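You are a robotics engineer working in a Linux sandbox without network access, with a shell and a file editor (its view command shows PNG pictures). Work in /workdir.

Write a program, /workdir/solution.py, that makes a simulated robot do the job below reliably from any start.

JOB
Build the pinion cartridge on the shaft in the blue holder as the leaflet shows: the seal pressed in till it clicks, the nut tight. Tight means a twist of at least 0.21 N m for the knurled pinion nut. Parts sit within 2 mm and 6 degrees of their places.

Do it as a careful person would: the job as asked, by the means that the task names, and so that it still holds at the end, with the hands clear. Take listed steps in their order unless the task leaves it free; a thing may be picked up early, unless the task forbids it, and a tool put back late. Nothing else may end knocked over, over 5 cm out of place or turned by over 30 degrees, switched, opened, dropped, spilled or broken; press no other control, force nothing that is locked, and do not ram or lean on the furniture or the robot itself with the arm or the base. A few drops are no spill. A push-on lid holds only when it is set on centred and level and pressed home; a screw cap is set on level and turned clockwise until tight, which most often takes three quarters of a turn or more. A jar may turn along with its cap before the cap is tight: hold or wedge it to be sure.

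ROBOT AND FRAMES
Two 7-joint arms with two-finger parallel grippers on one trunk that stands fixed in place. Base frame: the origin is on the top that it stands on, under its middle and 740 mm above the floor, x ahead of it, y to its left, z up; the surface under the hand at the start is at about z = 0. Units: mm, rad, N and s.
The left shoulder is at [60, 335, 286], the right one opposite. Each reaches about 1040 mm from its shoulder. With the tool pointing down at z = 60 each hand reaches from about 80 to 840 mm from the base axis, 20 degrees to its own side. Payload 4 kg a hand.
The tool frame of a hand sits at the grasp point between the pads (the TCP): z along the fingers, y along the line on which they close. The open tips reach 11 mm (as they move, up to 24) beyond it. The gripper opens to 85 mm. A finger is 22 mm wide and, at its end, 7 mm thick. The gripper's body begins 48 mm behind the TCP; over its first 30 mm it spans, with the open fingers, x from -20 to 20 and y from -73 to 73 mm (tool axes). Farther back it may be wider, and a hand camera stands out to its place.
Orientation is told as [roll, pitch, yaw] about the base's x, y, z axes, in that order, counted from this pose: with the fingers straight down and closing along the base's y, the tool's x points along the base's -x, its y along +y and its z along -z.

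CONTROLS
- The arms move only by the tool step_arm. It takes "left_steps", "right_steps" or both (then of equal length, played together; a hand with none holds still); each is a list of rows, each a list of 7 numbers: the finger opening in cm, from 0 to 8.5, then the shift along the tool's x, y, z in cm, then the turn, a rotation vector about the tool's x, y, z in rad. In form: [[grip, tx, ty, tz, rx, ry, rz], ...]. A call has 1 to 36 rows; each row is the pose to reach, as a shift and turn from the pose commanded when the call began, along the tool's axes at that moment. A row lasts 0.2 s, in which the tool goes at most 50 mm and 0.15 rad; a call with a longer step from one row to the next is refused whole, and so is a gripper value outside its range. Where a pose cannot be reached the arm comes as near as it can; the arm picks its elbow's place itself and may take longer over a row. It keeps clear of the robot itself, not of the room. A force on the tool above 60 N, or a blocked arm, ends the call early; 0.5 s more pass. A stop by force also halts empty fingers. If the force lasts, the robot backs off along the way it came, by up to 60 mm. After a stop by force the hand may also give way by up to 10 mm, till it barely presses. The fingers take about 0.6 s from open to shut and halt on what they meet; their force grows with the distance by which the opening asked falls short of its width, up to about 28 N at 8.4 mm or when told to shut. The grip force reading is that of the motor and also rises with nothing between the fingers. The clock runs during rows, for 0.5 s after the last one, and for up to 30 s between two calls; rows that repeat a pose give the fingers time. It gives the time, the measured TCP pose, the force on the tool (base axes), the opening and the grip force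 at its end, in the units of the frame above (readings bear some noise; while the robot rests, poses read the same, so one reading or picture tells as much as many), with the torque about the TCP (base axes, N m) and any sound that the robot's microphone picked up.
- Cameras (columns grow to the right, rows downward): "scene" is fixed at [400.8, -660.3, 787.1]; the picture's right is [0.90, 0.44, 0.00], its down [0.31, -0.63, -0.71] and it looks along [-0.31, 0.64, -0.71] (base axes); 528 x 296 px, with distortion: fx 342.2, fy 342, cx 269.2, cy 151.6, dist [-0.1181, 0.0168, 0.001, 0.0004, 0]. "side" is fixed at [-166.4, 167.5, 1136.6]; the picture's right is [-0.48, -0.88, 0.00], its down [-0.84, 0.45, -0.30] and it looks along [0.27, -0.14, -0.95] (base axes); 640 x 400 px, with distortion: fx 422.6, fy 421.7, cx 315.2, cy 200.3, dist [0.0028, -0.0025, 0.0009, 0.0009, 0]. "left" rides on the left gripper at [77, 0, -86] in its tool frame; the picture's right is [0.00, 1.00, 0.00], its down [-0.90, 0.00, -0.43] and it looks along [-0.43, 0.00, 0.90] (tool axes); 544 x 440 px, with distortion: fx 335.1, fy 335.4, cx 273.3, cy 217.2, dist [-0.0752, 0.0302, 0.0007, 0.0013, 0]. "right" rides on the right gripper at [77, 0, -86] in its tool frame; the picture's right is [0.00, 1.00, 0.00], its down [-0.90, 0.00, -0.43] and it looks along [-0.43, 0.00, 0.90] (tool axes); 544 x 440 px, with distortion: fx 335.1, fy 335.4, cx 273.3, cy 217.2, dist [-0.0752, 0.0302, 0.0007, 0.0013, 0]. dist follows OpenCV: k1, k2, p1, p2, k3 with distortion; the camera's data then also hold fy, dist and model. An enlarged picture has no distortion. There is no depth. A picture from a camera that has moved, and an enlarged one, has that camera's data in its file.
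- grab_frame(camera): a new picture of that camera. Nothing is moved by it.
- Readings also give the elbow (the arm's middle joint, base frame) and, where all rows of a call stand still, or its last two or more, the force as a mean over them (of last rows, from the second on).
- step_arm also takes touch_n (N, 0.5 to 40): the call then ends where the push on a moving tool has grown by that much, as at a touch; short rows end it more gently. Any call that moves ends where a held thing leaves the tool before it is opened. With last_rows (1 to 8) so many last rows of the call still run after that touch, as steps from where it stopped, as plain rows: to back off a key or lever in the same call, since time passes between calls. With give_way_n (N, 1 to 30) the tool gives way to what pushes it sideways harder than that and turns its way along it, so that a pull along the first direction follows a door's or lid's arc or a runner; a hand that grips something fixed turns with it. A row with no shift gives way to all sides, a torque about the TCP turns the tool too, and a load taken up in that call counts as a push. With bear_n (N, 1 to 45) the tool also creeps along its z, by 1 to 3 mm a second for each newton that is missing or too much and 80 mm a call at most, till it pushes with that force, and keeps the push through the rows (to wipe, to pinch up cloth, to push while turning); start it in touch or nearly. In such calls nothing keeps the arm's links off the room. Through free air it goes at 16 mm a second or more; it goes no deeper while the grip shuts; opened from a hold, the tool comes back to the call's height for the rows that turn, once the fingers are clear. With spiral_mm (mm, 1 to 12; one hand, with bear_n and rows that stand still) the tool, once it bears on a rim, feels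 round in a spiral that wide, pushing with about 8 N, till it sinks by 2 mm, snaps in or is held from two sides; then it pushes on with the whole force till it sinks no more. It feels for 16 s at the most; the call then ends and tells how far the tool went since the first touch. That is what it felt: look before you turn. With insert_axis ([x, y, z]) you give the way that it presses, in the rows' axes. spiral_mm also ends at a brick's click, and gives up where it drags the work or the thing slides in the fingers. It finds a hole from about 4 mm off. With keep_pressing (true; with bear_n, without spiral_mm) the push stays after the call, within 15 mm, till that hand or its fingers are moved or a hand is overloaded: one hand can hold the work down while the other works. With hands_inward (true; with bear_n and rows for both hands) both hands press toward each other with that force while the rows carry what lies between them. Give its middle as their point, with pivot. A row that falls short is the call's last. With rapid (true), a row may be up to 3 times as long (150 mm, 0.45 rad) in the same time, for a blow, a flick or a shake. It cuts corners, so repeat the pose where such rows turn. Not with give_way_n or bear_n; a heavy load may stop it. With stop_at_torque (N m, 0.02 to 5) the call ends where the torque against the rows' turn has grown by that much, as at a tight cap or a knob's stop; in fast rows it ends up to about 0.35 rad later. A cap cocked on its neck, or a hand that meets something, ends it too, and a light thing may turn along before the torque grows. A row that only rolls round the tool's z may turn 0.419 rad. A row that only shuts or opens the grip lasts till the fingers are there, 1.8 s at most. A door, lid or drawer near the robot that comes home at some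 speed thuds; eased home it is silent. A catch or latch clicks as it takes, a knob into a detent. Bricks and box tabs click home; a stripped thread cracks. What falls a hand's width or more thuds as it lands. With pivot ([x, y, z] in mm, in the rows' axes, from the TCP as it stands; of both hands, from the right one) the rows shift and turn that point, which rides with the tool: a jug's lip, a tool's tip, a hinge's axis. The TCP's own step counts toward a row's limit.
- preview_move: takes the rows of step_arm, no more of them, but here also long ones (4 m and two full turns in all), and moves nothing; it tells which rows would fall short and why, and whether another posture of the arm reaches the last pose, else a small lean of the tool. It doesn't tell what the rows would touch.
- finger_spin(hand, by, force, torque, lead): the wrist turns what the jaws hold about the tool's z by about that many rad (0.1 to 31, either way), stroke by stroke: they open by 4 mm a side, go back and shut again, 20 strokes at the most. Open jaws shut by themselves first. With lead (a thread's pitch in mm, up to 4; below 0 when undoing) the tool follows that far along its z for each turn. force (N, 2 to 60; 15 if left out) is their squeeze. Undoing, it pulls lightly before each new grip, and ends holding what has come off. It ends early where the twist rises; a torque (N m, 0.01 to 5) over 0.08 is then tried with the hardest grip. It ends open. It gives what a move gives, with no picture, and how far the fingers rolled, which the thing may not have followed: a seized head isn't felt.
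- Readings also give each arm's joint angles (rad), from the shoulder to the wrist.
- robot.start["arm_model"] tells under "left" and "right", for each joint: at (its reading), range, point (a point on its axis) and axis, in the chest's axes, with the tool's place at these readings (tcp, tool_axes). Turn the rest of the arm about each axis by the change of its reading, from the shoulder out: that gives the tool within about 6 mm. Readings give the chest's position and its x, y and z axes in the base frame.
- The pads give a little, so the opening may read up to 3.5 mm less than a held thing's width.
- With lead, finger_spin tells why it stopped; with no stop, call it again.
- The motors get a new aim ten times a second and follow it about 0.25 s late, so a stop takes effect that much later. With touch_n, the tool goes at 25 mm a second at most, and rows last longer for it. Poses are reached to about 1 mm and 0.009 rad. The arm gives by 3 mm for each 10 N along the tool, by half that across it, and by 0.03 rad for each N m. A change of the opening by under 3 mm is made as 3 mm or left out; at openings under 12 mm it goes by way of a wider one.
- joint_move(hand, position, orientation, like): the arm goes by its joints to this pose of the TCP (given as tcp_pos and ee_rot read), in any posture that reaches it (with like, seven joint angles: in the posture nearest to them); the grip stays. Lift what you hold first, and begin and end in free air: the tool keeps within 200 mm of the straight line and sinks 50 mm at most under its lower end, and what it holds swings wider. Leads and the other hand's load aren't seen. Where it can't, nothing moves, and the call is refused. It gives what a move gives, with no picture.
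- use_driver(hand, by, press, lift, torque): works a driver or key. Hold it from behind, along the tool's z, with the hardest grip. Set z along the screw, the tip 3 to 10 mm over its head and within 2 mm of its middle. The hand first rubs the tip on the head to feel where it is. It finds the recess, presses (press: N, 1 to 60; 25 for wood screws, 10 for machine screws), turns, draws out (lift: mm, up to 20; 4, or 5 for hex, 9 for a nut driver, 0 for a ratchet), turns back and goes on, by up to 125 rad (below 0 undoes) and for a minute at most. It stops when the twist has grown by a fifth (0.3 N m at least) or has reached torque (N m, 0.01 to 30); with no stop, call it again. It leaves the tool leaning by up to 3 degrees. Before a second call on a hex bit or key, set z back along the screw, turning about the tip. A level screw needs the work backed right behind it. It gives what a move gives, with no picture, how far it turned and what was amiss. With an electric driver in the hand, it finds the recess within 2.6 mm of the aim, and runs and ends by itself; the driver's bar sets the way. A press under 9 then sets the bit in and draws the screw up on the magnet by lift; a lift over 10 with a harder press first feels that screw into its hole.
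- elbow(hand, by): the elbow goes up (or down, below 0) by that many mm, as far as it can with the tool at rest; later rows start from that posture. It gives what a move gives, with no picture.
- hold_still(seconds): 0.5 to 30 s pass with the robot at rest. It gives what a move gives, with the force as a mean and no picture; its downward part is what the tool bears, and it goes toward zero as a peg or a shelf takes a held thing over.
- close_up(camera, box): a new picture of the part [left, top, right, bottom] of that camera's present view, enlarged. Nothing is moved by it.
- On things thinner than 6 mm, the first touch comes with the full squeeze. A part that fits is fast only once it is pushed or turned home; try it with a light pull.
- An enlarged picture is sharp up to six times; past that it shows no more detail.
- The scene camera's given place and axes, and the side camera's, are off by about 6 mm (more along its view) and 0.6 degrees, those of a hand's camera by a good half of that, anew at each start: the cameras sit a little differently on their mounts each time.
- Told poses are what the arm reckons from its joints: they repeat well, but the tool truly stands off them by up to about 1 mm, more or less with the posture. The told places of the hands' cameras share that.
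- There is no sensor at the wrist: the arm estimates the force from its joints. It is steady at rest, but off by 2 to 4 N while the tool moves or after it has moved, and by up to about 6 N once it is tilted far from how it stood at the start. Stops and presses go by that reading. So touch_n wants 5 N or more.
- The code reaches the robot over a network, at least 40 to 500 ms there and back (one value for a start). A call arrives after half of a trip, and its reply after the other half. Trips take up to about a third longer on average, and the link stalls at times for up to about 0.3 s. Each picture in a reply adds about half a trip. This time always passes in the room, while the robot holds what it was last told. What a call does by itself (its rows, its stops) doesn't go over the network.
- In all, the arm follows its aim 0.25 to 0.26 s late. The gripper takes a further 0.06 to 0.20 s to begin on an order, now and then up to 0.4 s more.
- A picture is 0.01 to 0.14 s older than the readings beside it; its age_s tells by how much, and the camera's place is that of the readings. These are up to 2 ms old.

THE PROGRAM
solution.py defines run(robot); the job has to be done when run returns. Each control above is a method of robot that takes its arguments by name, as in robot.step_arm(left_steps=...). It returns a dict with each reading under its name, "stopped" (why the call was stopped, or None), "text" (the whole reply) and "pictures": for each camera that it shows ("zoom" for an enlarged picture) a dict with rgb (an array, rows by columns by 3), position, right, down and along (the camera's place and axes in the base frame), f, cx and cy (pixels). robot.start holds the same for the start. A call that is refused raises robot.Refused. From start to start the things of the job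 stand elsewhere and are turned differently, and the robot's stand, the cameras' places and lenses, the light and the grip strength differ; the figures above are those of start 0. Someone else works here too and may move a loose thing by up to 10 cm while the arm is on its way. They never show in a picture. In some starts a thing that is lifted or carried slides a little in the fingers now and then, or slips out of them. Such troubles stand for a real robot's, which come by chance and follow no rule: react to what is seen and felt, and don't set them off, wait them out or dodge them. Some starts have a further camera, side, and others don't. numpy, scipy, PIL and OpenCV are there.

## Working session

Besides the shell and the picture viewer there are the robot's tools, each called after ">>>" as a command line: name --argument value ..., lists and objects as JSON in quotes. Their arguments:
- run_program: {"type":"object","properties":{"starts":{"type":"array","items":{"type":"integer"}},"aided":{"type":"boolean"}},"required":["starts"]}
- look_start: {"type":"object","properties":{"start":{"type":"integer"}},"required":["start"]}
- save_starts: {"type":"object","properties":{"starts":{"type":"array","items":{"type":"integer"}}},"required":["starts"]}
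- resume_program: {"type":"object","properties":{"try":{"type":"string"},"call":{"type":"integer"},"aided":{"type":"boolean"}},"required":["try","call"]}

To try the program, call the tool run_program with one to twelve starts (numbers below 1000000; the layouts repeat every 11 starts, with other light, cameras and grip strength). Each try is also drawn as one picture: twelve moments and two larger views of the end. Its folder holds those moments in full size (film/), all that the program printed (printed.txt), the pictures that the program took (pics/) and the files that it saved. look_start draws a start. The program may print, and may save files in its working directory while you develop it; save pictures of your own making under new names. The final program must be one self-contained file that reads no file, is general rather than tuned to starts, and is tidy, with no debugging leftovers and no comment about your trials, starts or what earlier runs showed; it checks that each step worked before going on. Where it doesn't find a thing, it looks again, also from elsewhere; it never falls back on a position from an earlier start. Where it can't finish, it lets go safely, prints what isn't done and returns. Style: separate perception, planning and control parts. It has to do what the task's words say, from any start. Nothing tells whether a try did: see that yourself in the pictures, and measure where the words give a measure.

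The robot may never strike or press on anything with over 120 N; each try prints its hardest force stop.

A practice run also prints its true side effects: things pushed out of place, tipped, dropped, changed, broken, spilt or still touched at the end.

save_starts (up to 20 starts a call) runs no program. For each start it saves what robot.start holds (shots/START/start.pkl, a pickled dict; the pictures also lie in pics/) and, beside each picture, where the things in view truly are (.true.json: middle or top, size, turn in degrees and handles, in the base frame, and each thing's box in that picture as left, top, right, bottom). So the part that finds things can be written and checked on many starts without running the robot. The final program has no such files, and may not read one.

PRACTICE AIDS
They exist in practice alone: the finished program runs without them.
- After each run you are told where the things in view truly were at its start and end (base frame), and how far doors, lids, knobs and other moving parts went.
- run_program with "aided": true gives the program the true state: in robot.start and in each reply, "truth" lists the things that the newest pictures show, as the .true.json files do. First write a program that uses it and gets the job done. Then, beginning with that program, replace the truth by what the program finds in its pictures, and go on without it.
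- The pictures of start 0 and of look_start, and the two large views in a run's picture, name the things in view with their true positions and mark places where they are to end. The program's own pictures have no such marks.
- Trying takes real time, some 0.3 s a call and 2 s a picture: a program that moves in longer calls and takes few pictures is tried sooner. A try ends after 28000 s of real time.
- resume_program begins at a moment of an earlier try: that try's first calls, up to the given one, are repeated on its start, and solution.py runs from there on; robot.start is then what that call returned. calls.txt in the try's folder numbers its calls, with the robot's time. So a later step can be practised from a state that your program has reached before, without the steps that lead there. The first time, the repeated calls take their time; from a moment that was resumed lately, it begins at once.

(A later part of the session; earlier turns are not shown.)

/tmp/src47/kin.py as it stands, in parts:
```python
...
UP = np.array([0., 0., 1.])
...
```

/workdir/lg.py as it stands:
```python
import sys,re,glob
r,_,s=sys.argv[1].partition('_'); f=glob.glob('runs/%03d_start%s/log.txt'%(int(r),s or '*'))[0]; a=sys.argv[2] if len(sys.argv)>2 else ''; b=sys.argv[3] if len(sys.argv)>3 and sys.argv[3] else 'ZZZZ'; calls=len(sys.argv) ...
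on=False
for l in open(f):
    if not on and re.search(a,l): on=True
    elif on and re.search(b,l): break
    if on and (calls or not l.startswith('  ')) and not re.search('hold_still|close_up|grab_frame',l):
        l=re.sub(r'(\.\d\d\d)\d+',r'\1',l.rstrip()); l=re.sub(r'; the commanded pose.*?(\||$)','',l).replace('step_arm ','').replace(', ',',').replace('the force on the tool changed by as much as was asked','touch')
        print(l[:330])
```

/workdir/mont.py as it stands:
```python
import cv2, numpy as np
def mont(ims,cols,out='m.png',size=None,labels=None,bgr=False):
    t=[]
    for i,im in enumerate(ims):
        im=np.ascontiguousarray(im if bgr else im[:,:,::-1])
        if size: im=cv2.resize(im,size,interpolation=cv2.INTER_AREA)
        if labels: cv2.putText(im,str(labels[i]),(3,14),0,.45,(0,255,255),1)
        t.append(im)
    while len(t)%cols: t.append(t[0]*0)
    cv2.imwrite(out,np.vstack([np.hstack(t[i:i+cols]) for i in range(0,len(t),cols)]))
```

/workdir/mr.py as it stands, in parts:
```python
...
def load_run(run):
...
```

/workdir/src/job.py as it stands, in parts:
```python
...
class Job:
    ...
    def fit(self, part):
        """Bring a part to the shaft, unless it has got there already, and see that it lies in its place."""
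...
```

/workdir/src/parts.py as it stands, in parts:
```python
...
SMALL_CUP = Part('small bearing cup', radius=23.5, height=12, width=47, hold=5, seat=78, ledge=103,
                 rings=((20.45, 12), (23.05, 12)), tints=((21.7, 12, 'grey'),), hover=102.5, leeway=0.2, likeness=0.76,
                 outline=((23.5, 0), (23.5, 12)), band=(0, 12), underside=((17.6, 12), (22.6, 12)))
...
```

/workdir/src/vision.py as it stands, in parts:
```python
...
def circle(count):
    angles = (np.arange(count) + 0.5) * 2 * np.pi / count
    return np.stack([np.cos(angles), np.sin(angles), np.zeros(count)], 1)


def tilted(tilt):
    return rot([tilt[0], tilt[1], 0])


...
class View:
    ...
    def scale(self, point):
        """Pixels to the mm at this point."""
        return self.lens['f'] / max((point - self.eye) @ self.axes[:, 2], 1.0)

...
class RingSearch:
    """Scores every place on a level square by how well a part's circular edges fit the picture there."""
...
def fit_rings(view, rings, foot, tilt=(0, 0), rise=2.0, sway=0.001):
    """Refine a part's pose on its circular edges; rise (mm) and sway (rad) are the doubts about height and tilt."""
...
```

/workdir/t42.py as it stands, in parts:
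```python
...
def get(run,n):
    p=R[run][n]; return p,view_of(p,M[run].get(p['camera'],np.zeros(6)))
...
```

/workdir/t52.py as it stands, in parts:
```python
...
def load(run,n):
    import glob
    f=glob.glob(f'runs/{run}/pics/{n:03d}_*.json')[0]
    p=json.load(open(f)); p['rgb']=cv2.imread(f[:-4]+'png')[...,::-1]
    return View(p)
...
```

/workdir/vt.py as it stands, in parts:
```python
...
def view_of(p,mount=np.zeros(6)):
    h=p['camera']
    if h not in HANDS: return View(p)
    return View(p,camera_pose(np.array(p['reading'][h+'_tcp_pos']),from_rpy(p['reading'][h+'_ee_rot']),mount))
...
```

View /workdir/m.png

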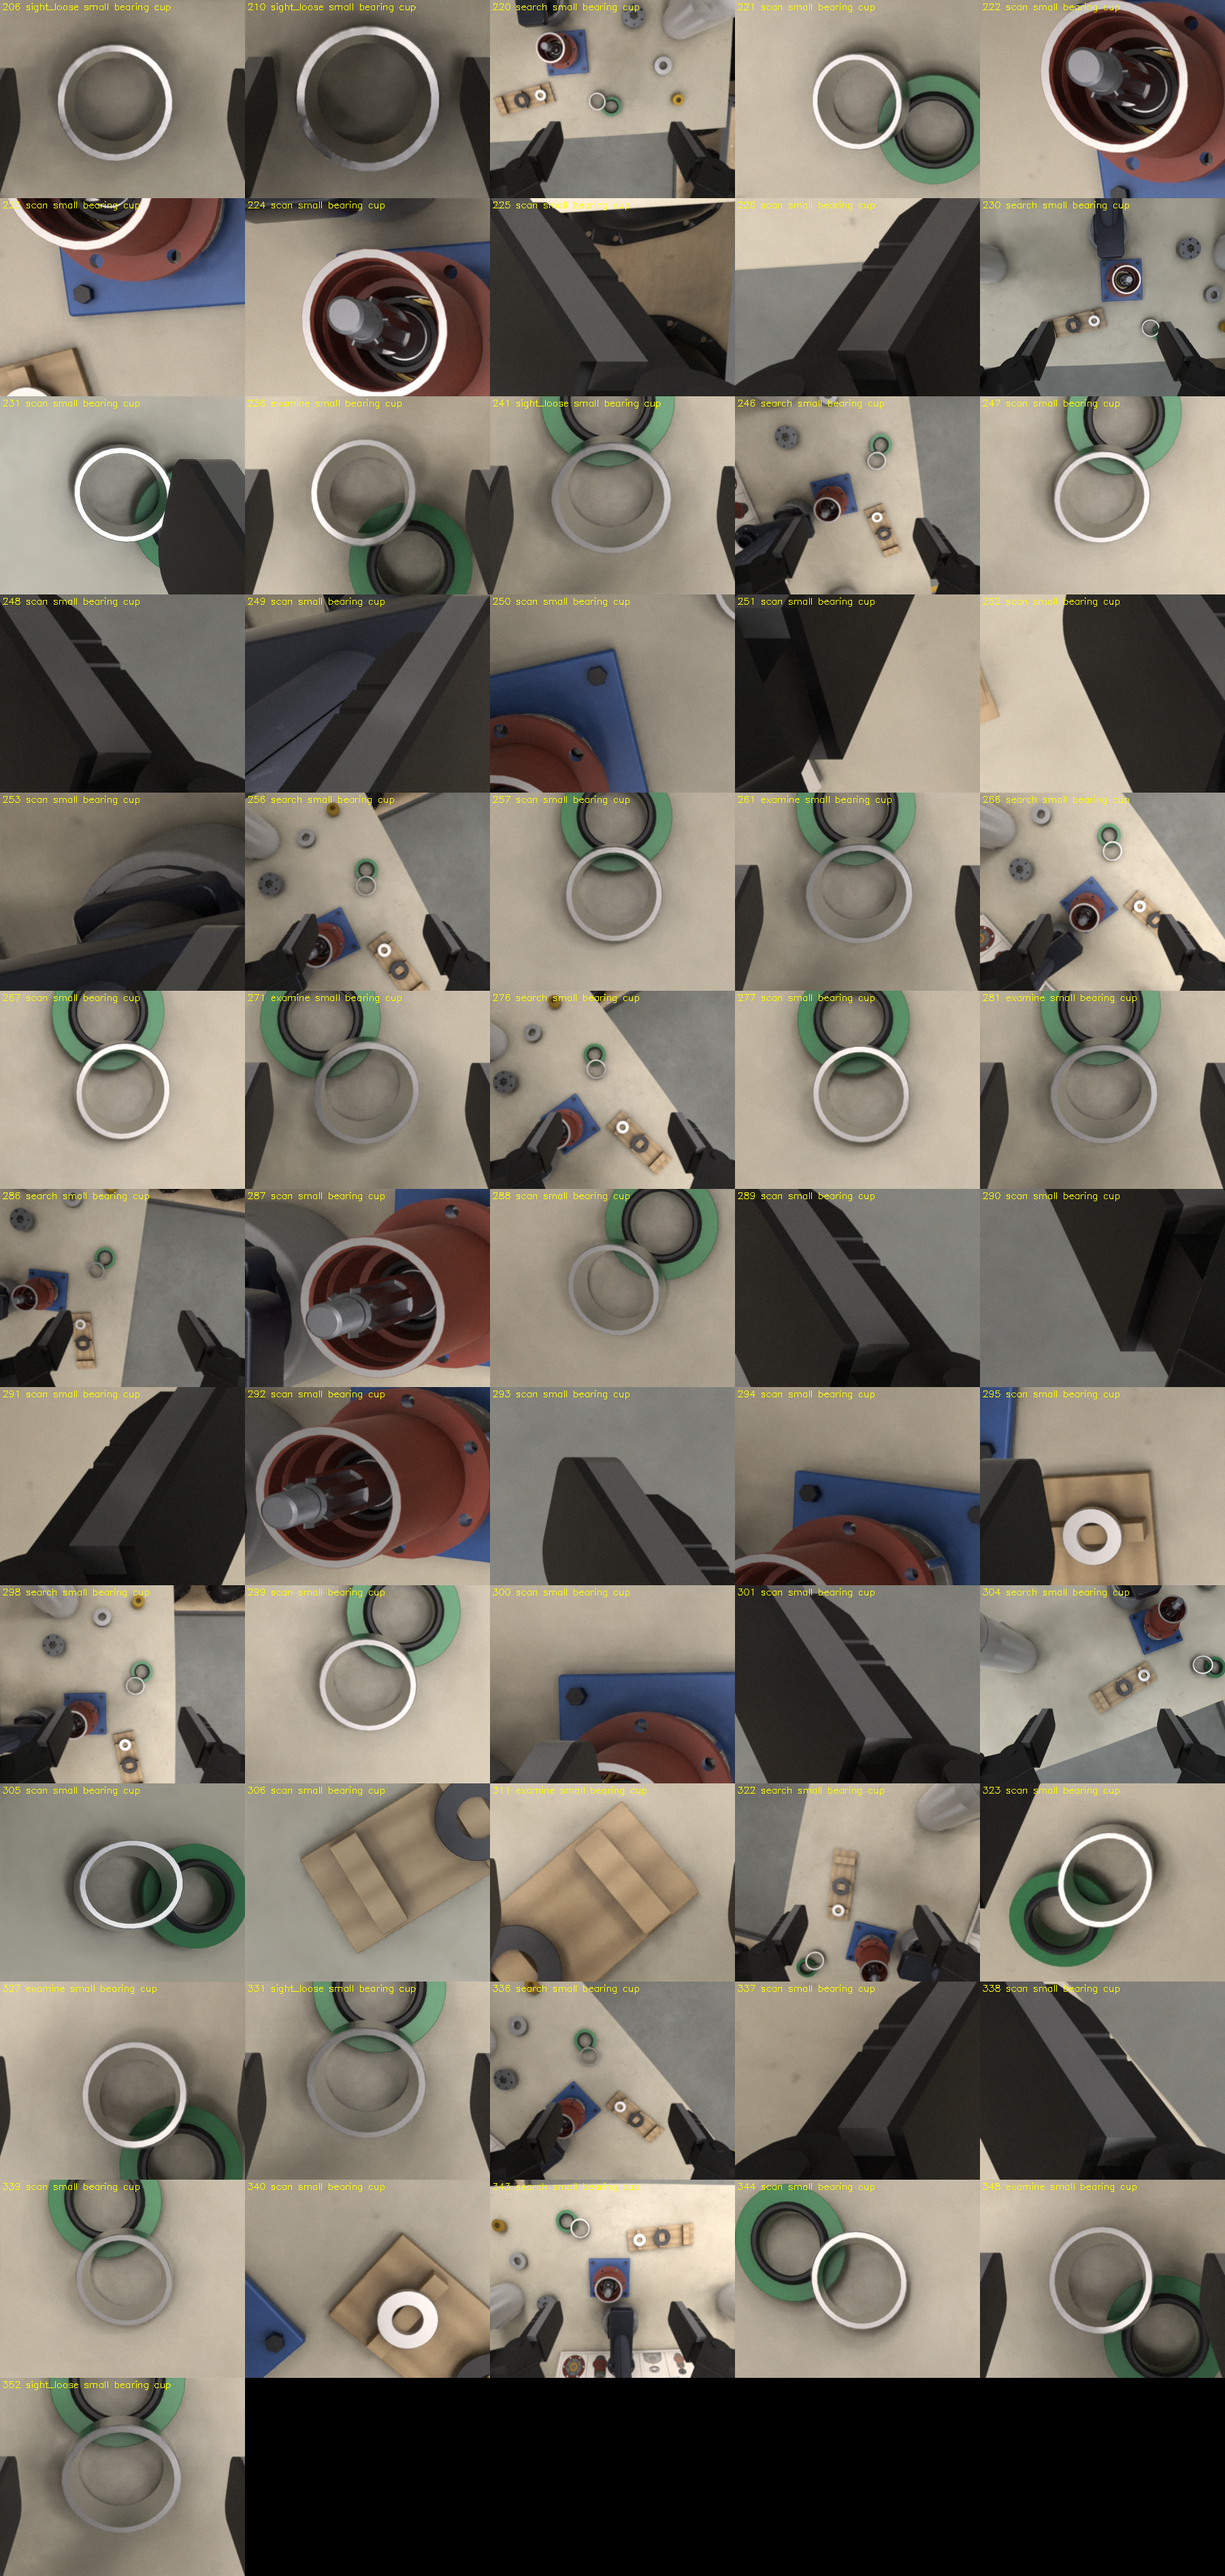

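```bash
cd /workdir && cat src/vision.py
```

```text
import cv2
from copy import copy
from scipy.optimize import least_squares
from scipy.ndimage import gaussian_filter1d
from parts import *
from kin import *

CAMERA_AXES = rot([0, -CAMERA_PITCH, 0]) @ np.array([[0., -1., 0.], [1., 0., 0.], [0., 0., 1.]])


def camera_pose(tcp, axes, mount):
    """Place and axes (right, down, along) of a hand's camera; mount holds its small shift and turn in the tool."""
    return tcp + axes @ (CAMERA_PLACE + mount[:3]), axes @ rot(mount[3:]) @ CAMERA_AXES


def fit_mount(shots):
    """The camera's mount, the shaft's tip and how many shots agree, from (tcp, axes, seen) shots of the tip."""
    def misses(x):
        rows = []
        for tcp, axes, seen in shots:
            eye, camera = camera_pose(tcp, axes, x[:6])
            rows.append(((x[6:] - eye) @ camera - seen) / [0.2, 0.2, 0.5])
        return np.concatenate(rows + [x[:3] / 4, x[3:6] / 0.006, [(x[8] - SHAFT_TOP) / 0.2]])
    eye, camera = camera_pose(*shots[0][:2], np.zeros(6))
    found = least_squares(misses, [0] * 6 + list(eye + camera @ shots[0][2]), x_scale='jac')
    worst = np.abs(found.fun[:-7]).reshape(-1, 3).max(1)
    if worst.max() > 2.5 and len(shots) > 3:
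        return fit_mount([shot for shot, miss in zip(shots, worst) if miss < worst.max()])
    return found.x[:6], found.x[6:], len(shots)


def circle(count):
    angles = (np.arange(count) + 0.5) * 2 * np.pi / count
    return np.stack([np.cos(angles), np.sin(angles), np.zeros(count)], 1)


def tilted(tilt):
    return rot([tilt[0], tilt[1], 0])


@dataclass
class Sighting:
    """A turned part as fitted to a picture: the middle of its foot, its tilt and how well its edges match."""
    foot: np.ndarray
    tilt: np.ndarray
    match: float
    ring_match: np.ndarray

    @property
    def score(self):
        """Like match, but low as soon as one of the edges is missing."""
        return (self.match + self.ring_match.min()) / 2


class View:
    """A picture together with the pose of its camera in the base frame."""

    def __init__(self, picture, pose=None):
        self.lens = {key: picture.get(key) for key in ('f', 'fy', 'cx', 'cy', 'dist')}
        self.eye, self.axes = pose or (np.array(picture['position'], float),
                                       np.column_stack([picture[key] for key in ('right', 'down', 'along')]))
        self.rgb = np.asarray(picture['rgb'], np.float32)
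        # The square root evens out the contrast of dark and bright parts.
        self.tone = np.sqrt((self.rgb + 6) / (np.percentile(self.rgb, 75) + 6)).astype(np.float32)

    def unsquashed(self, middle, squash):
        """The view in which a thing squashed about its middle has its own shape again."""
        view = copy(self)
        view.eye, view.axes = middle + np.linalg.solve(squash, self.eye - middle), squash.T @ self.axes
        return view

    def project(self, points):
        x, y, z = np.moveaxis((points - self.eye) @ self.axes, -1, 0)
        z = np.maximum(z, 0.4 * np.hypot(x, y) + 1e-6)
        x, y, lens = x / z, y / z, self.lens
        if lens['dist'] is not None:
            k1, k2, p1, p2, k3 = lens['dist']
            rr = x * x + y * y
            radial = 1 + rr * (k1 + rr * (k2 + rr * k3))
            x, y = (x * radial + 2 * p1 * x * y + p2 * (rr + 2 * x * x),
                    y * radial + p1 * (rr + 2 * y * y) + 2 * p2 * x * y)
        return np.stack([lens['f'] * x + lens['cx'], (lens['fy'] or lens['f']) * y + lens['cy']], -1)

    def level(self, point, height):
        """Where the line of sight through a point has this height; a thing's direction is surer than its distance."""
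        return self.eye + (point - self.eye) * (self.eye[2] - height) / (self.eye[2] - point[..., 2:])

    def inside(self, pixels, border=2):
        return ((pixels >= border) & (pixels < np.array(self.rgb.shape[1::-1]) - 1 - border)).all(-1)

    def scale(self, point):
        """Pixels to the mm at this point."""
        return self.lens['f'] / max((point - self.eye) @ self.axes[:, 2], 1.0)

    @staticmethod
    def sample(image, pixels):
        pixels = pixels.astype(np.float32)
        flat = pixels.reshape(-1, pixels.shape[-2], 2)
        values = cv2.remap(image, flat, None, cv2.INTER_LINEAR, borderMode=cv2.BORDER_REPLICATE)
        return values.reshape(pixels.shape[:-1] + image.shape[2:])

    def plan(self, middle, half, pitch, image):
        """The picture laid onto a level square about middle; rows run along y, columns along x."""
        steps = np.arange(-round(half / pitch), round(half / pitch) + 1) * pitch
        pixels = self.project(middle + np.stack([*np.meshgrid(steps, steps), np.zeros((len(steps),) * 2)], -1))
        blur = 0.45 * max(self.scale(middle) * pitch, 1.2)
        return self.sample(cv2.GaussianBlur(image, (0, 0), blur), pixels), self.inside(pixels), steps


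class RingSearch:
    """Scores every place on a level square by how well a part's circular edges fit the picture there."""

    def __init__(self, view, middle, half, pitch, faint=0.02):
        self.view, self.middle, self.pitch, self.cache = view, middle, pitch, {}
        plan, seen, self.steps = view.plan(middle, half, pitch, view.tone)
        gx, gy = (cv2.Sobel(plan, cv2.CV_32F, dx, 1 - dx) / 8 for dx in (1, 0))
        xx, yy, xy = (gx * gx).mean(2), (gy * gy).mean(2), (gx * gy).mean(2)
        weight = cv2.erode(seen.astype(np.float32), None) / (xx + yy + faint ** 2)
        self.fields = (xx - yy) * weight, 2 * xy * weight

    def ring(self, radius):
        key = round(radius / self.pitch, 1)
        if key not in self.cache:
            y, x = np.mgrid[(slice(-int(key) - 2, int(key) + 3),) * 2]
            band = np.maximum(1 - np.abs(np.hypot(x, y) - key), 0)
            angle = 2 * np.arctan2(y, x)
            self.cache[key] = sum(
                cv2.filter2D(field, -1, (wave * band / band.sum()).astype(np.float32), borderType=cv2.BORDER_CONSTANT)
                for field, wave in zip(self.fields, (np.cos(angle), np.sin(angle))))
        return self.cache[key]

    def score(self, rings, height):
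        """The score map for a part whose foot stands at this height."""
        eye, total = self.view.eye, 0
        nadir = (eye[:2] - self.middle[:2] - self.steps[0]) / self.pitch
        for radius, z in rings:
            grow = (eye[2] - self.middle[2]) / max(eye[2] - height - z, 20)
            warp = np.column_stack([grow * np.eye(2), nadir * (1 - grow)])
            total = total + cv2.warpAffine(self.ring(radius * grow), warp, self.fields[0].shape,
                                           flags=cv2.INTER_LINEAR | cv2.WARP_INVERSE_MAP)
        return total / len(rings)

    def peaks(self, rings, height, count=1, within=np.inf):
        """The best places for the part's foot, each with its score."""
        score = self.score(rings, height)
        near = np.hypot(*np.meshgrid(self.steps, self.steps)) <= within
        rows, columns = np.nonzero((score >= cv2.dilate(score * near, np.ones((7, 7)))) & near)
        return [(score[rows[i], columns[i]], np.array([self.middle[0] + self.steps[columns[i]],
                                                       self.middle[1] + self.steps[rows[i]], height]))
                for i in np.argsort(-score[rows, columns])[:count]]


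def lying_edges(search, part, heading):
    """The edges that show of a part on its side in the middle of the search, as kernels for the search's fields."""
    view, (radii, along, heights) = search.view, part.side_view.T
    axes = rot(heading * UP) @ rot([0, np.radians(part.slant), 0])
    middles = search.middle * [1, 1, 0] + np.outer(along, rot(heading * UP)[:, 0]) + np.outer(heights, UP)
    spokes = circle(160) @ axes.T
    rims = middles[:, None] + radii[:, None, None] * spokes
    shows = ((view.eye - rims) * spokes).sum(-1) > 0
    grazing = np.roll(shows, 1, 1)[0] != shows[0]
    flanks = np.linspace(rims[:-1, grazing], rims[1:, grazing], 40)[:, np.diff(along) > 1]
    shows[[0, -1]] |= ((view.eye - middles[[0, -1]]) @ axes[:, 2] * [-1, 1] > 0)[:, None]
    ends = [np.vstack([np.roll(rims, k, 1)[shows], flanks[k:39 + k].reshape(-1, 3)]) for k in (0, 1)]
    a, b = ((view.level(points, search.middle[2]) - search.middle)[:, :2] @ [1, 1j] / search.pitch for points in ends)
    weights = np.abs(b - a) * np.where(np.arange(len(a)) < shows.sum(), 1, 3)
    half = int(np.abs(a).max()) + 2
    across, down = (np.maximum(1 - np.abs(v[:, None] - np.arange(-half, half + 1)), 0) for v in (a.real, a.imag))
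    kernel = -(down.T * weights * np.exp(2j * np.angle(b - a))) @ across / weights.sum()
    return kernel.real.astype(np.float32), kernel.imag.astype(np.float32)


def locate_lying(view, part, near, within, fineness):
    """The best fit of a part on its side about near, to so many steps in its radius: score, foot and heading."""
    middle = np.append(near[:2], part.height / 2)
    search, fits = RingSearch(view, middle, within + 1.4 * part.radius, part.radius / fineness, 0.27 / fineness), []
    inside = np.abs(np.meshgrid(search.steps, search.steps)).max(0) <= within
    for heading in np.linspace(0, 2 * np.pi, 2 * fineness, endpoint=False):
        score = inside * sum(map(cv2.filter2D, search.fields, (-1, -1), lying_edges(search, part, heading)))
        row, column = np.unravel_index(score.argmax(), score.shape)
        fits.append((score.max(), np.array([near[0] + search.steps[column], near[1] + search.steps[row], 0]), heading))
    return max(fits, key=lambda fit: fit[0])


def fit_rings(view, rings, foot, tilt=(0, 0), rise=2.0, sway=0.001):
    """Refine a part's pose on its circular edges; rise (mm) and sway (rad) are the doubts about height and tilt."""
    rings = np.asarray(rings, float)
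    shape = rings[:, :1, None] * circle(72) + rings[:, 1:, None] * UP
    pivot = rings[:, 1].mean() * UP
    scale = view.scale(foot + pivot)
    image = cv2.GaussianBlur(view.tone, (0, 0), 0.7 if scale < 3 else 1.0)
    first = np.array([*(foot + tilted(tilt) @ pivot), *tilt], float)
    state, prior = first.copy(), np.diag(1 / np.array([50, 50, rise, sway, sway]) ** 2)
    snug = max(0.2 * scale, 0.6)

    def pixels_at(s):
        return view.project((shape - pivot) @ tilted(s[3:]).T + s[:3])
    for window in snug * np.array([3.5, 2.5, 2, 1.5, 1.2, 1.2]):
        pixels = pixels_at(state)
        along = unit(np.roll(pixels, -1, 1) - np.roll(pixels, 1, 1) + 1e-9)
        normal = along[..., ::-1] * [1, -1]
        offsets = np.arange(-np.ceil(4 * window) - 2, np.ceil(4 * window) + 3) / 2
        lines = pixels[..., None, :] + offsets[:, None] * normal[..., None, :]
        sides = [view.sample(image, lines + side * along[..., None, :]) for side in (-1, 0, 1)]
        profile = sum(sides) / 3
        across = np.sqrt(((profile[..., 2:, :] - profile[..., :-2, :]) ** 2).mean(-1))
        skew = np.sqrt(((sides[2] - sides[0])[..., 1:-1, :] ** 2).mean(-1)) / 2
        before, here, after = across[..., :-2], across[..., 1:-1], across[..., 2:]
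        crest = (here >= before) & (here > after) & (skew[..., 1:-1] < 0.5 * here)
        shift = offsets[2:-2] + 0.25 * (before - after) / np.minimum(before - 2 * here + after, -1e-9)
        merit = crest * here ** 2 / (here ** 2 + 0.012 ** 2) * view.inside(pixels)[..., None]
        best = (merit * np.sqrt(here) / (1 + (shift / window) ** 4)).argmax(-1)[..., None]
        miss, merit = (np.take_along_axis(a, best, -1)[..., 0] for a in (shift, merit))
        miss = np.where(merit > 0, miss, 0)
        steps = np.diag([0.1, 0.1, 0.1, 0.002, 0.002])
        jac = np.stack([((pixels_at(state + s) - pixels) * normal).sum(-1).ravel() / s.sum() for s in steps], 1)
        weight = (merit / (1 + (miss / window) ** 2) ** 2).ravel() / (3 * snug ** 2)
        pull = jac.T @ (weight * miss.ravel()) + prior @ (first - state)
        state += np.linalg.solve(jac.T * weight @ jac + prior, pull)
    match = (merit * (np.abs(miss) < 1.5 * snug)).mean(1)
    return Sighting(state[:3] - tilted(state[3:]) @ pivot, state[3:], match.mean(), match)


def locate(view, rings, near, within, heights=(0,), **doubt):
    """The best fit of a part whose foot is within this distance of near, at one of these heights above it."""
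    rings = np.asarray(rings, float)
    middle = near + rings[:, 1].max() * UP
    pitch = max(1 / view.scale(middle), 0.35, within / 150)
    search = RingSearch(view, middle, within + 1.2 * rings[:, 0].max() + 0.5 * np.ptp(rings[:, 1]) + 3, pitch)
    peaks = [peak for height in heights for peak in search.peaks(rings, near[2] + height, 2, within + np.ptp(heights))]
    peaks.sort(key=lambda peak: -peak[0])
    fits = [fit_rings(view, rings, foot, **doubt) for _, foot in peaks[:3]]
    return max(fits, key=lambda fit: fit.match, default=Sighting(near, np.zeros(2), 0.0, np.zeros(len(rings))))


def sixfold_peak(score):
    """The angle, within a sixth of a turn, at which a score taken round a circle peaks, and its mean there."""
    folded = score.reshape(6, -1).mean(0)
    return (folded.argmax() + 0.5) * 2 * np.pi / len(score), folded.max()


def spline_phase(view, tip):
    """Where the shaft's splines point, from the bright ridges of their lead-ins."""
    radius, height = SPLINE_RIDGE
    points = np.append(tip[:2], height) + (radius + np.array([-0.5, 0, 0.5]))[:, None, None] * circle(720)
    tone = gaussian_filter1d(view.sample(view.tone, view.project(points)).mean((0, 2)), 2, mode='wrap')
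    ridge = np.maximum(tone - np.maximum(np.roll(tone, 11), np.roll(tone, -11)), 0)
    return sixfold_peak(gaussian_filter1d(ridge / (ridge + 0.15), 3, mode='wrap'))


def hole_phase(view, part, sighting):
    """Where a part's bolt holes lie, from those of their outlines that its body does not hide."""
    radius, height, size = part.holes
    turn, image = tilted(sighting.tilt), cv2.GaussianBlur(view.tone, (0, 0), 1.0)
    middles, top = radius * circle(720)[:, None] + height * UP, sighting.foot + part.height * UP
    inner, outer = ((middles + r * circle(24)) @ turn.T + sighting.foot for r in (size - 0.35, size + 0.35))
    hidden = (height < part.height) & (np.linalg.norm(view.level(outer, top[2]) - top, axis=-1) < part.width / 2 + 1)
    step = ~hidden * ((view.sample(image, view.project(outer)) - view.sample(image, view.project(inner))) ** 2).mean(-1)
    return sixfold_peak((step / (step + 0.05 ** 2)).mean(1))


def shares(rgb):
    return np.moveaxis(rgb / (rgb.mean(-1, keepdims=True) + 12), -1, 0)


def tint_of(rgb):
    red, green, blue = shares(rgb)
    glare = np.interp(rgb.mean(-1), [150, 220], [0, 0.14])
    return np.select([green - np.maximum(red, blue) > 0.14, np.minimum(red, green) - blue > 0.3 - glare,
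                      red - green > 0.27], ['green', 'brass', 'red'], 'grey')


def has_tints(view, part, sighting):
    """Whether the part's colours show where they should."""
    turn = tilted(sighting.tilt)
    return all((tint_of(view.sample(view.rgb, view.project((radius * circle(36) + z * UP) @ turn.T + sighting.foot)))
                == tint).mean() > 0.35 for radius, z, tint in part.tints)


def lies_on(view, part, seat):
    """Whether the part shows level and centred with its foot at this point."""
    fit = locate(view, part.rings, seat, 1.5, rise=2.5, sway=0.01)
    log('on shaft', fit.score, fit.foot - seat)  # dbg
    off = fit.foot - seat
    return (fit.score - 0.06 * max(off[2] - 1, 0) > part.likeness and np.hypot(*off[:2]) < 2.2 and abs(off[2]) < 3.4
            and has_tints(view, part, fit))


def find_holder(view):
    """The middle and the turn of the blue square plate, if all of it shows."""
    plan, seen, steps = view.plan(view.eye * [1, 1, 0] + 8 * UP, 500, 1.5, view.rgb)
    white = np.percentile(view.rgb, 80, axis=(0, 1))     # the bench top shows the picture's colour cast
    red, green, blue = shares(plan * white.mean() / white)
    plate = ((blue - red > 0.4) & (blue - green > 0.27) & seen).astype(np.uint8)
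    plate = cv2.morphologyEx(cv2.morphologyEx(plate, cv2.MORPH_OPEN, np.ones((3, 3))), cv2.MORPH_CLOSE, np.ones((5, 5)))
    for outline in cv2.findContours(plate, cv2.RETR_EXTERNAL, cv2.CHAIN_APPROX_NONE)[0]:
        middle, sides, angle = cv2.minAreaRect(outline)
        filled = cv2.contourArea(cv2.convexHull(outline)) / (np.prod(sides) + 1)
        if np.abs(1.5 * np.array(sides) - HOLDER_SIDE).max() < 11 and filled > 0.8:
            return view.eye[:2] + steps[0] + 1.5 * np.array(middle), np.radians(angle)
    return None


def candidates(view, parts):
    """Places in a wide picture where one of these parts may lie, the likeliest first."""
    ahead = view.eye - view.axes[:, 2] * (view.eye[2] - 12) / view.axes[2, 2]
    search, peaks = RingSearch(view, ahead, 0.9 * view.eye[2], 1.0), []
    tiles = np.mgrid[-300:301:100, -300:301:100, 0:1].reshape(3, -1).T + ahead
    for part in parts:
        if part.heading is None:
            peaks += search.peaks(part.rings, part.shelf, 3)
        else:
            fits = [locate_lying(view, part, tile, 51, 16)[:2] for tile in tiles[view.inside(view.project(tiles), -20)]]
            peaks += sorted(fits, key=lambda fit: -fit[0])[:10]
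    return [foot for score, foot in sorted(peaks, key=lambda peak: -peak[0]) if score > 0.42]


def recognise(view, near, parts):
    """Which of these parts most likely lies about here in an enlarged picture, where its foot is, and how surely."""
    guesses = []
    for part in parts:
        if part.heading is None:
            fit = locate(view, part.rings, np.append(near[:2], part.shelf), 12, list({0.0, -part.shelf}), rise=6)
            # An underside may show the edges of the top as well as its own, and so wins a tie.
            score = fit.match + 0.08 * bool(part.turn) - 0.3 * (fit.ring_match.min() < 0.3)
        else:
            match, foot, heading = locate_lying(view, part, near, 14, 30)
            part, fit = replace(part, heading=heading), Sighting(foot, np.zeros(2), match, np.array([match]))
            score = match - 0.04
        score -= 0.008 * abs(fit.foot[2] - part.shelf) + 0.3 * (not has_tints(view, part, fit))
        if score > 0.45: log('recognise', near, part.name, part.turn, score, fit.ring_match, fit.foot[2])  # dbg
        guesses.append((part, fit.foot, score))
    return max(guesses, key=lambda guess: guess[2])
```

```bash
cd /workdir && python3 lg.py 57_158 "DONE fit the brass" "DONE fit the large bearing cone" c | cut -c1-200 | head -48; cat vt.py; cat mr.py
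```

```text
===== DONE fit the brass shim ck 2 call 85 t 116.0 cpu 16
   86 left  t 117.9 [183.8,-327.3,194.9] [0.0,0.522,0.525] F [-1.1,0.3,-0.9] w 58.1 0.1
   87 joint_move left  t 126.7 [334.9,-260.1,259.0] [0.0,0.691,2.521] F [1.2,-0.7,-3.1] w 58.1 0.1
   88 joint_move left  t 129.2 [141.1,-228.4,83.8] [0.005,0.522,2.276] F [0.9,0.2,-3.5] w 58.1 0.1
pick left 2.269 0.524 2.528 [1.61,0.68,-0.0,1.87,1.08,0.39,-1.72]
    truth 90 [[140.0,-233.0,8.0],-102.0,0,[0.0,16.0]]
loose [140.73,-232.29,-0.26] 0.958 [0.990,0.990,0.889]
   91 left  t 131.5 [140.1,-231.0,50.8] [0.003,0.522,2.276] F [1.4,0.1,-1.3] w 58.1 0.1
   92 left {'touch_n': 6.0} t 132.9 [139.1,-232.3,45.3] [0.002,0.522,2.274] F [0.8,0.0,-0.9] w 58.1 0.1 stopped in row 4 (left hand): touch
TROUBLE fit the large bearing cone the fingers met something on the way down
   93 left  t 134.8 [140.0,-231.0,195.8] [0.004,0.522,2.267] F [0.7,0.3,-3.4] w 58.1 0.0
   94 left  t 136.4 [140.0,-231.2,195.5] [0.004,0.522,2.267] F [0.7,0.4,-3.2] w 85.0 0.1
   95 joint_move left  t 138.6 [134.8,-116.3,265.9] [-0.005,0.29,2.667] F [0.7,-0.5,-2.5] w 85.0 0.0
    truth 97 [[140.0,-233.0,8.0],-102.0,0,[0.0,16.0]]
survey left [179.49,-140.62,369.08] None
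    truth 98 [[140.0,-233.0,8.0],-102.0,0,[0.0,16.0]]
recognise [142.14,-232.54,0.0] large bearing cone 0.0 0.952 [0.990,0.990,0.889] -0.697
   99 left  t 143.0 [135.3,-116.5,265.7] [0.0,0.286,2.667] F [2.2,0.4,-3.1] w 58.1 0.1
   100 joint_move left  t 146.8 [139.2,-230.4,83.7] [-0.004,0.595,2.271] F [1.1,0.8,-2.5] w 58.1 0.1
pick left 2.269 0.593 2.843 [1.64,0.69,-0.0,1.91,1.36,0.41,-2.02]
    truth 102 [[140.0,-233.0,8.0],-102.0,0,[0.0,16.0]]
loose [140.69,-232.51,-0.04] 0.955 [0.990,0.990,0.879]
   103 left  t 149.3 [138.8,-230.0,51.1] [-0.004,0.595,2.271] F [2.3,1.3,-2.4] w 58.1 0.0
   104 left {'touch_n': 6.0} t 150.5 [138.1,-230.6,46.9] [-0.005,0.595,2.271] F [0.4,-0.2,-1.9] w 58.1 0.1 stopped in row 3 (left hand): touch
TROUBLE fit the large bearing cone the fingers met something on the way down
   105 left  t 152.5 [138.9,-229.6,195.7] [-0.004,0.595,2.272] F [1.5,1.8,-1.9] w 58.1 0.1
   106 left  t 154.2 [138.5,-229.7,194.9] [-0.004,0.595,2.264] F [1.4,1.9,-2.4] w 85.0 0.0
   107 joint_move right  t 156.6 [357.5,-327.7,658.8] [-0.295,-0.396,0.669] F [0.6,2.0,0.1] w 85.0 0.1
   108 joint_move left  t 158.2 [152.0,-197.0,188.1] [0.012,0.438,2.524] F [0.4,-1.2,-2.3] w 85.0 0.1
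   109 joint_move left  t 160.6 [213.2,-212.6,296.1] [-0.003,0.203,3.016] F [0.4,1.0,-1.8] w 85.0 0.2
    truth 111 [[140.0,-233.0,8.0],-102.0,0,[0.0,16.0]]
survey left [271.78,-220.84,394.47] None
    truth 112 [[140.0,-233.0,8.0],-102.0,0,[0.0,16.0]]
recognise [141.82,-231.67,0.0] large bearing cone 0.0 0.945 [1.0,0.980,0.889] -1.396
recognise [141.82,-231.67,0.0] small bearing cone 0.0 0.456 [0.560,0.370] -1.091
   113 left  t 164.9 [213.2,-212.7,295.8] [-0.003,0.204,3.016] F [0.4,1.1,-1.4] w 58.1 0.1
   114 joint_move left  t 174.0 [142.8,-229.5,194.2] [0.007,0.592,1.056] F [-1.3,1.3,-1.8] w 58.1 0.1
   115 joint_move left  t 176.0 [142.1,-229.5,84.3] [0.0,0.599,1.047] F [-0.5,0.5,-0.6] w 58.1 0.1
pick left 1.047 0.593 2.882 [1.18,0.71,-0.0,1.86,-1.22,0.49,2.01]
    truth 117 [[140.0,-233.0,8.0],-102.0,0,[0.0,16.0]]
loose [139.97,-232.52,-0.11] 0.957 [0.990,0.990,0.879]
   118 left  t 178.3 [141.4,-230.4,51.3] [0.002,0.595,1.051] F [-1.0,-0.2,-1.6] w 58.1 0.0
   119 left {'touch_n': 6.0} t 180.3 [141.2,-230.1,22.3] [0.0,0.597,1.049] F [-0.4,1.2,1.1] w 58.1 0.7
    truth 121 [[140.0,-233.0,8.0],-102.0,0,[0.0,16.0]]
loose [140.44,-232.36,0.08] 0.957 [0.990,0.990,0.879]
   122 left  t 183.1 [140.9,-230.3,23.9] [-0.002,0.595,1.045] F [-0.9,2.9,5.6] w 49.5 36.4
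   123 left  t 185.3 [141.4,-229.8,38.0] [-0.002,0.593,1.048] F [0.6,-0.4,-2.2] w 49.5 36.2
   124 left  t 187.5 [142.0,-229.6,84.6] [-0.002,0.593,1.048] F [0.6,-0.8,-3.8] w 49.5 36.0
import sys; sys.path.insert(0,'/workdir/src')
from mr import *; from vision import *
def view_of(p,mount=np.zeros(6)):
    h=p['camera']
    if h not in HANDS: return View(p)
    return View(p,camera_pose(np.array(p['reading'][h+'_tcp_pos']),from_rpy(p['reading'][h+'_ee_rot']),mount))
def draw(im,v,rings,s,col=(255,0,255)):
    for r,z in rings:
        uv=v.project((r*circle(36)+z*UP)@tilted(s.tilt).T+s.foot)
        for u in uv: cv2.circle(im,(int(round(u[0]*8)),int(round(u[1]*8))),4,col,-1,cv2.LINE_AA,3)
import re,sys,glob,pickle,os
from mont import *
def rundir(run):
    a,_,b=str(run).partition('_')
    return glob.glob('runs/%03d_start%s'%(int(a),b or '*'))[0]
def load_run(run):
    run=rundir(run)
    out={}
    num=lambda f:int(re.search(r'\d+',os.path.basename(f)).group())
    pics=sorted([g for g in glob.glob(run+'/pics/*.png') if num(g)>0],key=num); vs=sorted(glob.glob(run+'/v*.pkl'),key=num)
    for f,g in zip(vs[::-1],pics[::-1]):
        p=pickle.load(open(f,'rb')); p['rgb']=cv2.imread(g)[:,:,::-1].copy(); out[num(f)]=p
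    out=dict(sorted(out.items()))
    return out
if __name__=='__main__':
    o=load_run(sys.argv[1]); pat=sys.argv[2] if len(sys.argv)>2 else ''
    import re
    o={n:p for n,p in o.items() if re.search(pat,'%d %s'%(n,p['tag']))}
    cols=int(sys.argv[3]) if len(sys.argv)>3 else 4; w=int(sys.argv[4]) if len(sys.argv)>4 else 408
    mont([p['rgb'] for p in o.values()],cols,size=(w,int(w*440/544)),labels=['%d %s'%(n,p['tag']) for n,p in o.items()])
```

```bash
cd /workdir && cat > t61.py <<'EOF'
from vt import *
import time,builtins
import vision; vision.log=lambda *a:None
o=load_run('57_159'); ck=pickle.load(open('runs/057_start159/ck_6.pk','rb'))
def locate2(view, rings, near, within, heights=(0,), tilts=((0,0),), **doubt):
    rings = np.asarray(rings, float)
    middle = near + rings[:, 1].max() * UP
    pitch = max(1 / view.scale(middle), 0.35, within / 150)
    search = RingSearch(view, middle, within + 1.2 * rings[:, 0].max() + 0.5 * np.ptp(rings[:, 1]) + 3, pitch)
    peaks = [peak for height in heights for peak in search.peaks(rings, near[2] + height, 2, within + np.ptp(heights))]
    peaks.sort(key=lambda peak: -peak[0])
    pivot=rings[:,1].mean()*UP
    fits = [fit_rings(view, rings, foot+pivot-tilted(tilt)@pivot, tilt, **doubt) for _, foot in peaks[:3] for tilt in tilts]
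    return max(fits, key=lambda fit: fit.match)
for n in (221,231,236,241,247,257,261,267,271,277,281,288,299,305,323,327,331,339,344,348,352):
    p=o[n]; v=view_of(p,ck['mounts'].get(p['camera'],np.zeros(6)))
    t=[t for t in p['truth'] if t['name']=='small bearing cup']
    out=[]
    for kw in (dict(),dict(sway=0.3),dict(sway=0.3,heights=(0,7)),dict(sway=0.15,heights=(6,),tilts=0.28*circle(6)[:,:2])):
        t0=time.time()
        s=locate2(v,SMALL_CUP.rings,np.array([250.,105,0]),12,rise=6,**kw)
        out.append('%.2f %s %s'%(s.match,s.foot.round(0),np.degrees(s.tilt).round(0)))
    print(n,p['tag'][:6],*out,'%.1fs'%(time.time()-t0),sep=' | ')
print(t)
EOF
python3 t61.py
```

```text
221 | scan s | 0.44 [252. 100.   2.] [ 0. -0.] | 0.98 [253. 105.   7.] [16. -7.] | 0.67 [253. 105.   7.] [14. -7.] | 0.98 [253. 105.   7.] [16. -7.] | 0.2s
231 | scan s | 0.53 [253. 106.  -2.] [ 0. -0.] | 0.54 [254. 108.  -3.] [ 4. -2.] | 0.61 [253. 107.  -0.] [ 5. -2.] | 0.91 [253. 108.   6.] [16. -8.] | 0.2s
236 | examin | 0.64 [252. 103.   4.] [-0. -0.] | 0.94 [252. 101.   6.] [-11.  -2.] | 0.94 [252. 101.   6.] [-11.  -2.] | 0.94 [253. 105.   7.] [16. -7.] | 0.2s
241 | sight_ | 0.37 [252. 101.  -1.] [ 0. -0.] | 0.39 [252. 103.   2.] [ -5. -11.] | 0.54 [252. 104.   8.] [ 3. -2.] | 0.81 [253. 105.   7.] [16. -7.] | 0.2s
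247 | scan s | 0.42 [252. 101.   2.] [ 0. -0.] | 0.97 [253. 105.   7.] [16. -7.] | 0.97 [253. 105.   7.] [16. -7.] | 0.98 [252.  98.   7.] [-23.  -4.] | 0.2s
257 | scan s | 0.96 [251. 102.   5.] [-0.  0.] | 0.96 [251. 102.   6.] [-2.  3.] | 0.96 [251. 102.   6.] [-2.  3.] | 0.96 [251. 102.   6.] [-2.  3.] | 0.2s
261 | examin | 0.33 [251. 104.   1.] [-0. -0.] | 0.59 [253. 105.   6.] [18. -7.] | 0.59 [253. 105.   6.] [18. -7.] | 0.80 [253. 105.   7.] [16. -7.] | 0.2s
267 | scan s | 0.67 [252. 102.   3.] [-0. -0.] | 0.98 [253. 100.   6.] [-9. -7.] | 0.98 [253. 100.   6.] [-9. -7.] | 0.98 [253. 100.   6.] [-9. -7.] | 0.2s
271 | examin | 0.37 [251. 101.  -1.] [ 0. -0.] | 0.43 [251. 105.   3.] [20. -2.] | 0.51 [252. 104.   9.] [3. 2.] | 0.76 [252. 105.   7.] [16. -7.] | 0.2s
277 | scan s | 0.65 [251. 103.   6.] [ 0. -0.] | 0.97 [250. 104.   6.] [12.  5.] | 0.97 [250. 104.   7.] [11.  5.] | 0.97 [250. 104.   7.] [12.  6.] | 0.2s
281 | examin | 0.35 [252. 101.  -1.] [ 0. -0.] | 0.60 [252. 105.   6.] [18. -6.] | 0.60 [252. 105.   6.] [18. -6.] | 0.82 [253. 105.   7.] [16. -7.] | 0.1s
288 | scan s | 0.36 [250. 101.   3.] [0. 0.] | 0.49 [251. 103.   7.] [ 9. -0.] | 0.51 [251. 103.   9.] [10. -2.] | 0.84 [253. 105.   6.] [16. -7.] | 0.1s
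299 | scan s | 0.38 [252. 102.   0.] [ 0. -0.] | 0.42 [258. 103.  -7.] [  5. -29.] | 0.59 [252. 100.   9.] [-4. -4.] | 0.97 [252.  98.   7.] [-20.  -1.] | 0.1s
305 | scan s | 0.35 [254. 109.  -5.] [ 0. -0.] | 0.49 [254. 112.  -6.] [ 6. -2.] | 0.54 [255. 114.  -2.] [ 6. -2.] | 0.39 [256. 104.   5.] [  3. -12.] | 0.1s
323 | scan s | 0.29 [252. 106.  -3.] [ 0. -0.] | 0.44 [253. 110.  -6.] [ 5. -2.] | 0.44 [253. 110.  -6.] [ 5. -2.] | 0.34 [250. 107.   8.] [14. 10.] | 0.2s
327 | examin | 0.91 [252. 102.   5.] [-0. -0.] | 0.98 [252. 101.   6.] [-5. -3.] | 0.98 [252. 101.   6.] [-5. -3.] | 0.98 [252. 101.   6.] [-6. -3.] | 0.2s
331 | sight_ | 0.30 [252. 101.   0.] [ 0. -0.] | 0.58 [252. 105.   6.] [17. -6.] | 0.58 [252. 105.   6.] [17. -6.] | 0.77 [253. 105.   7.] [16. -8.] | 0.2s
339 | scan s | 0.33 [251. 102.   3.] [0. 0.] | 0.79 [253. 105.   6.] [15. -7.] | 0.79 [253. 105.   6.] [15. -7.] | 0.80 [253. 105.   6.] [15. -7.] | 0.1s
344 | scan s | 0.82 [251. 102.   9.] [ 0. -0.] | 0.98 [252. 104.   6.] [ 9. -2.] | 0.98 [252. 104.   6.] [ 9. -2.] | 0.98 [252. 104.   6.] [10. -1.] | 0.1s
348 | examin | 0.59 [252. 103.   3.] [-0. -0.] | 0.94 [252. 100.   6.] [-13.  -3.] | 0.94 [252. 100.   7.] [-14.  -4.] | 0.97 [253. 105.   7.] [16. -7.] | 0.2s
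352 | sight_ | 0.35 [251. 100.   0.] [ 0. -0.] | 0.39 [251. 102.   5.] [ 7. -2.] | 0.47 [251. 104.   9.] [11. -2.] | 0.74 [253. 105.   7.] [16. -7.] | 0.2s
[{'name': 'small bearing cup', 'centre': [252.0, 103.0, 12.0], 'size': [47.0, 47.0, 12.0], 'yaw': -58.0, 'tilt': 17, 'foot_top_z': [-3.0, 28.0]}]
```

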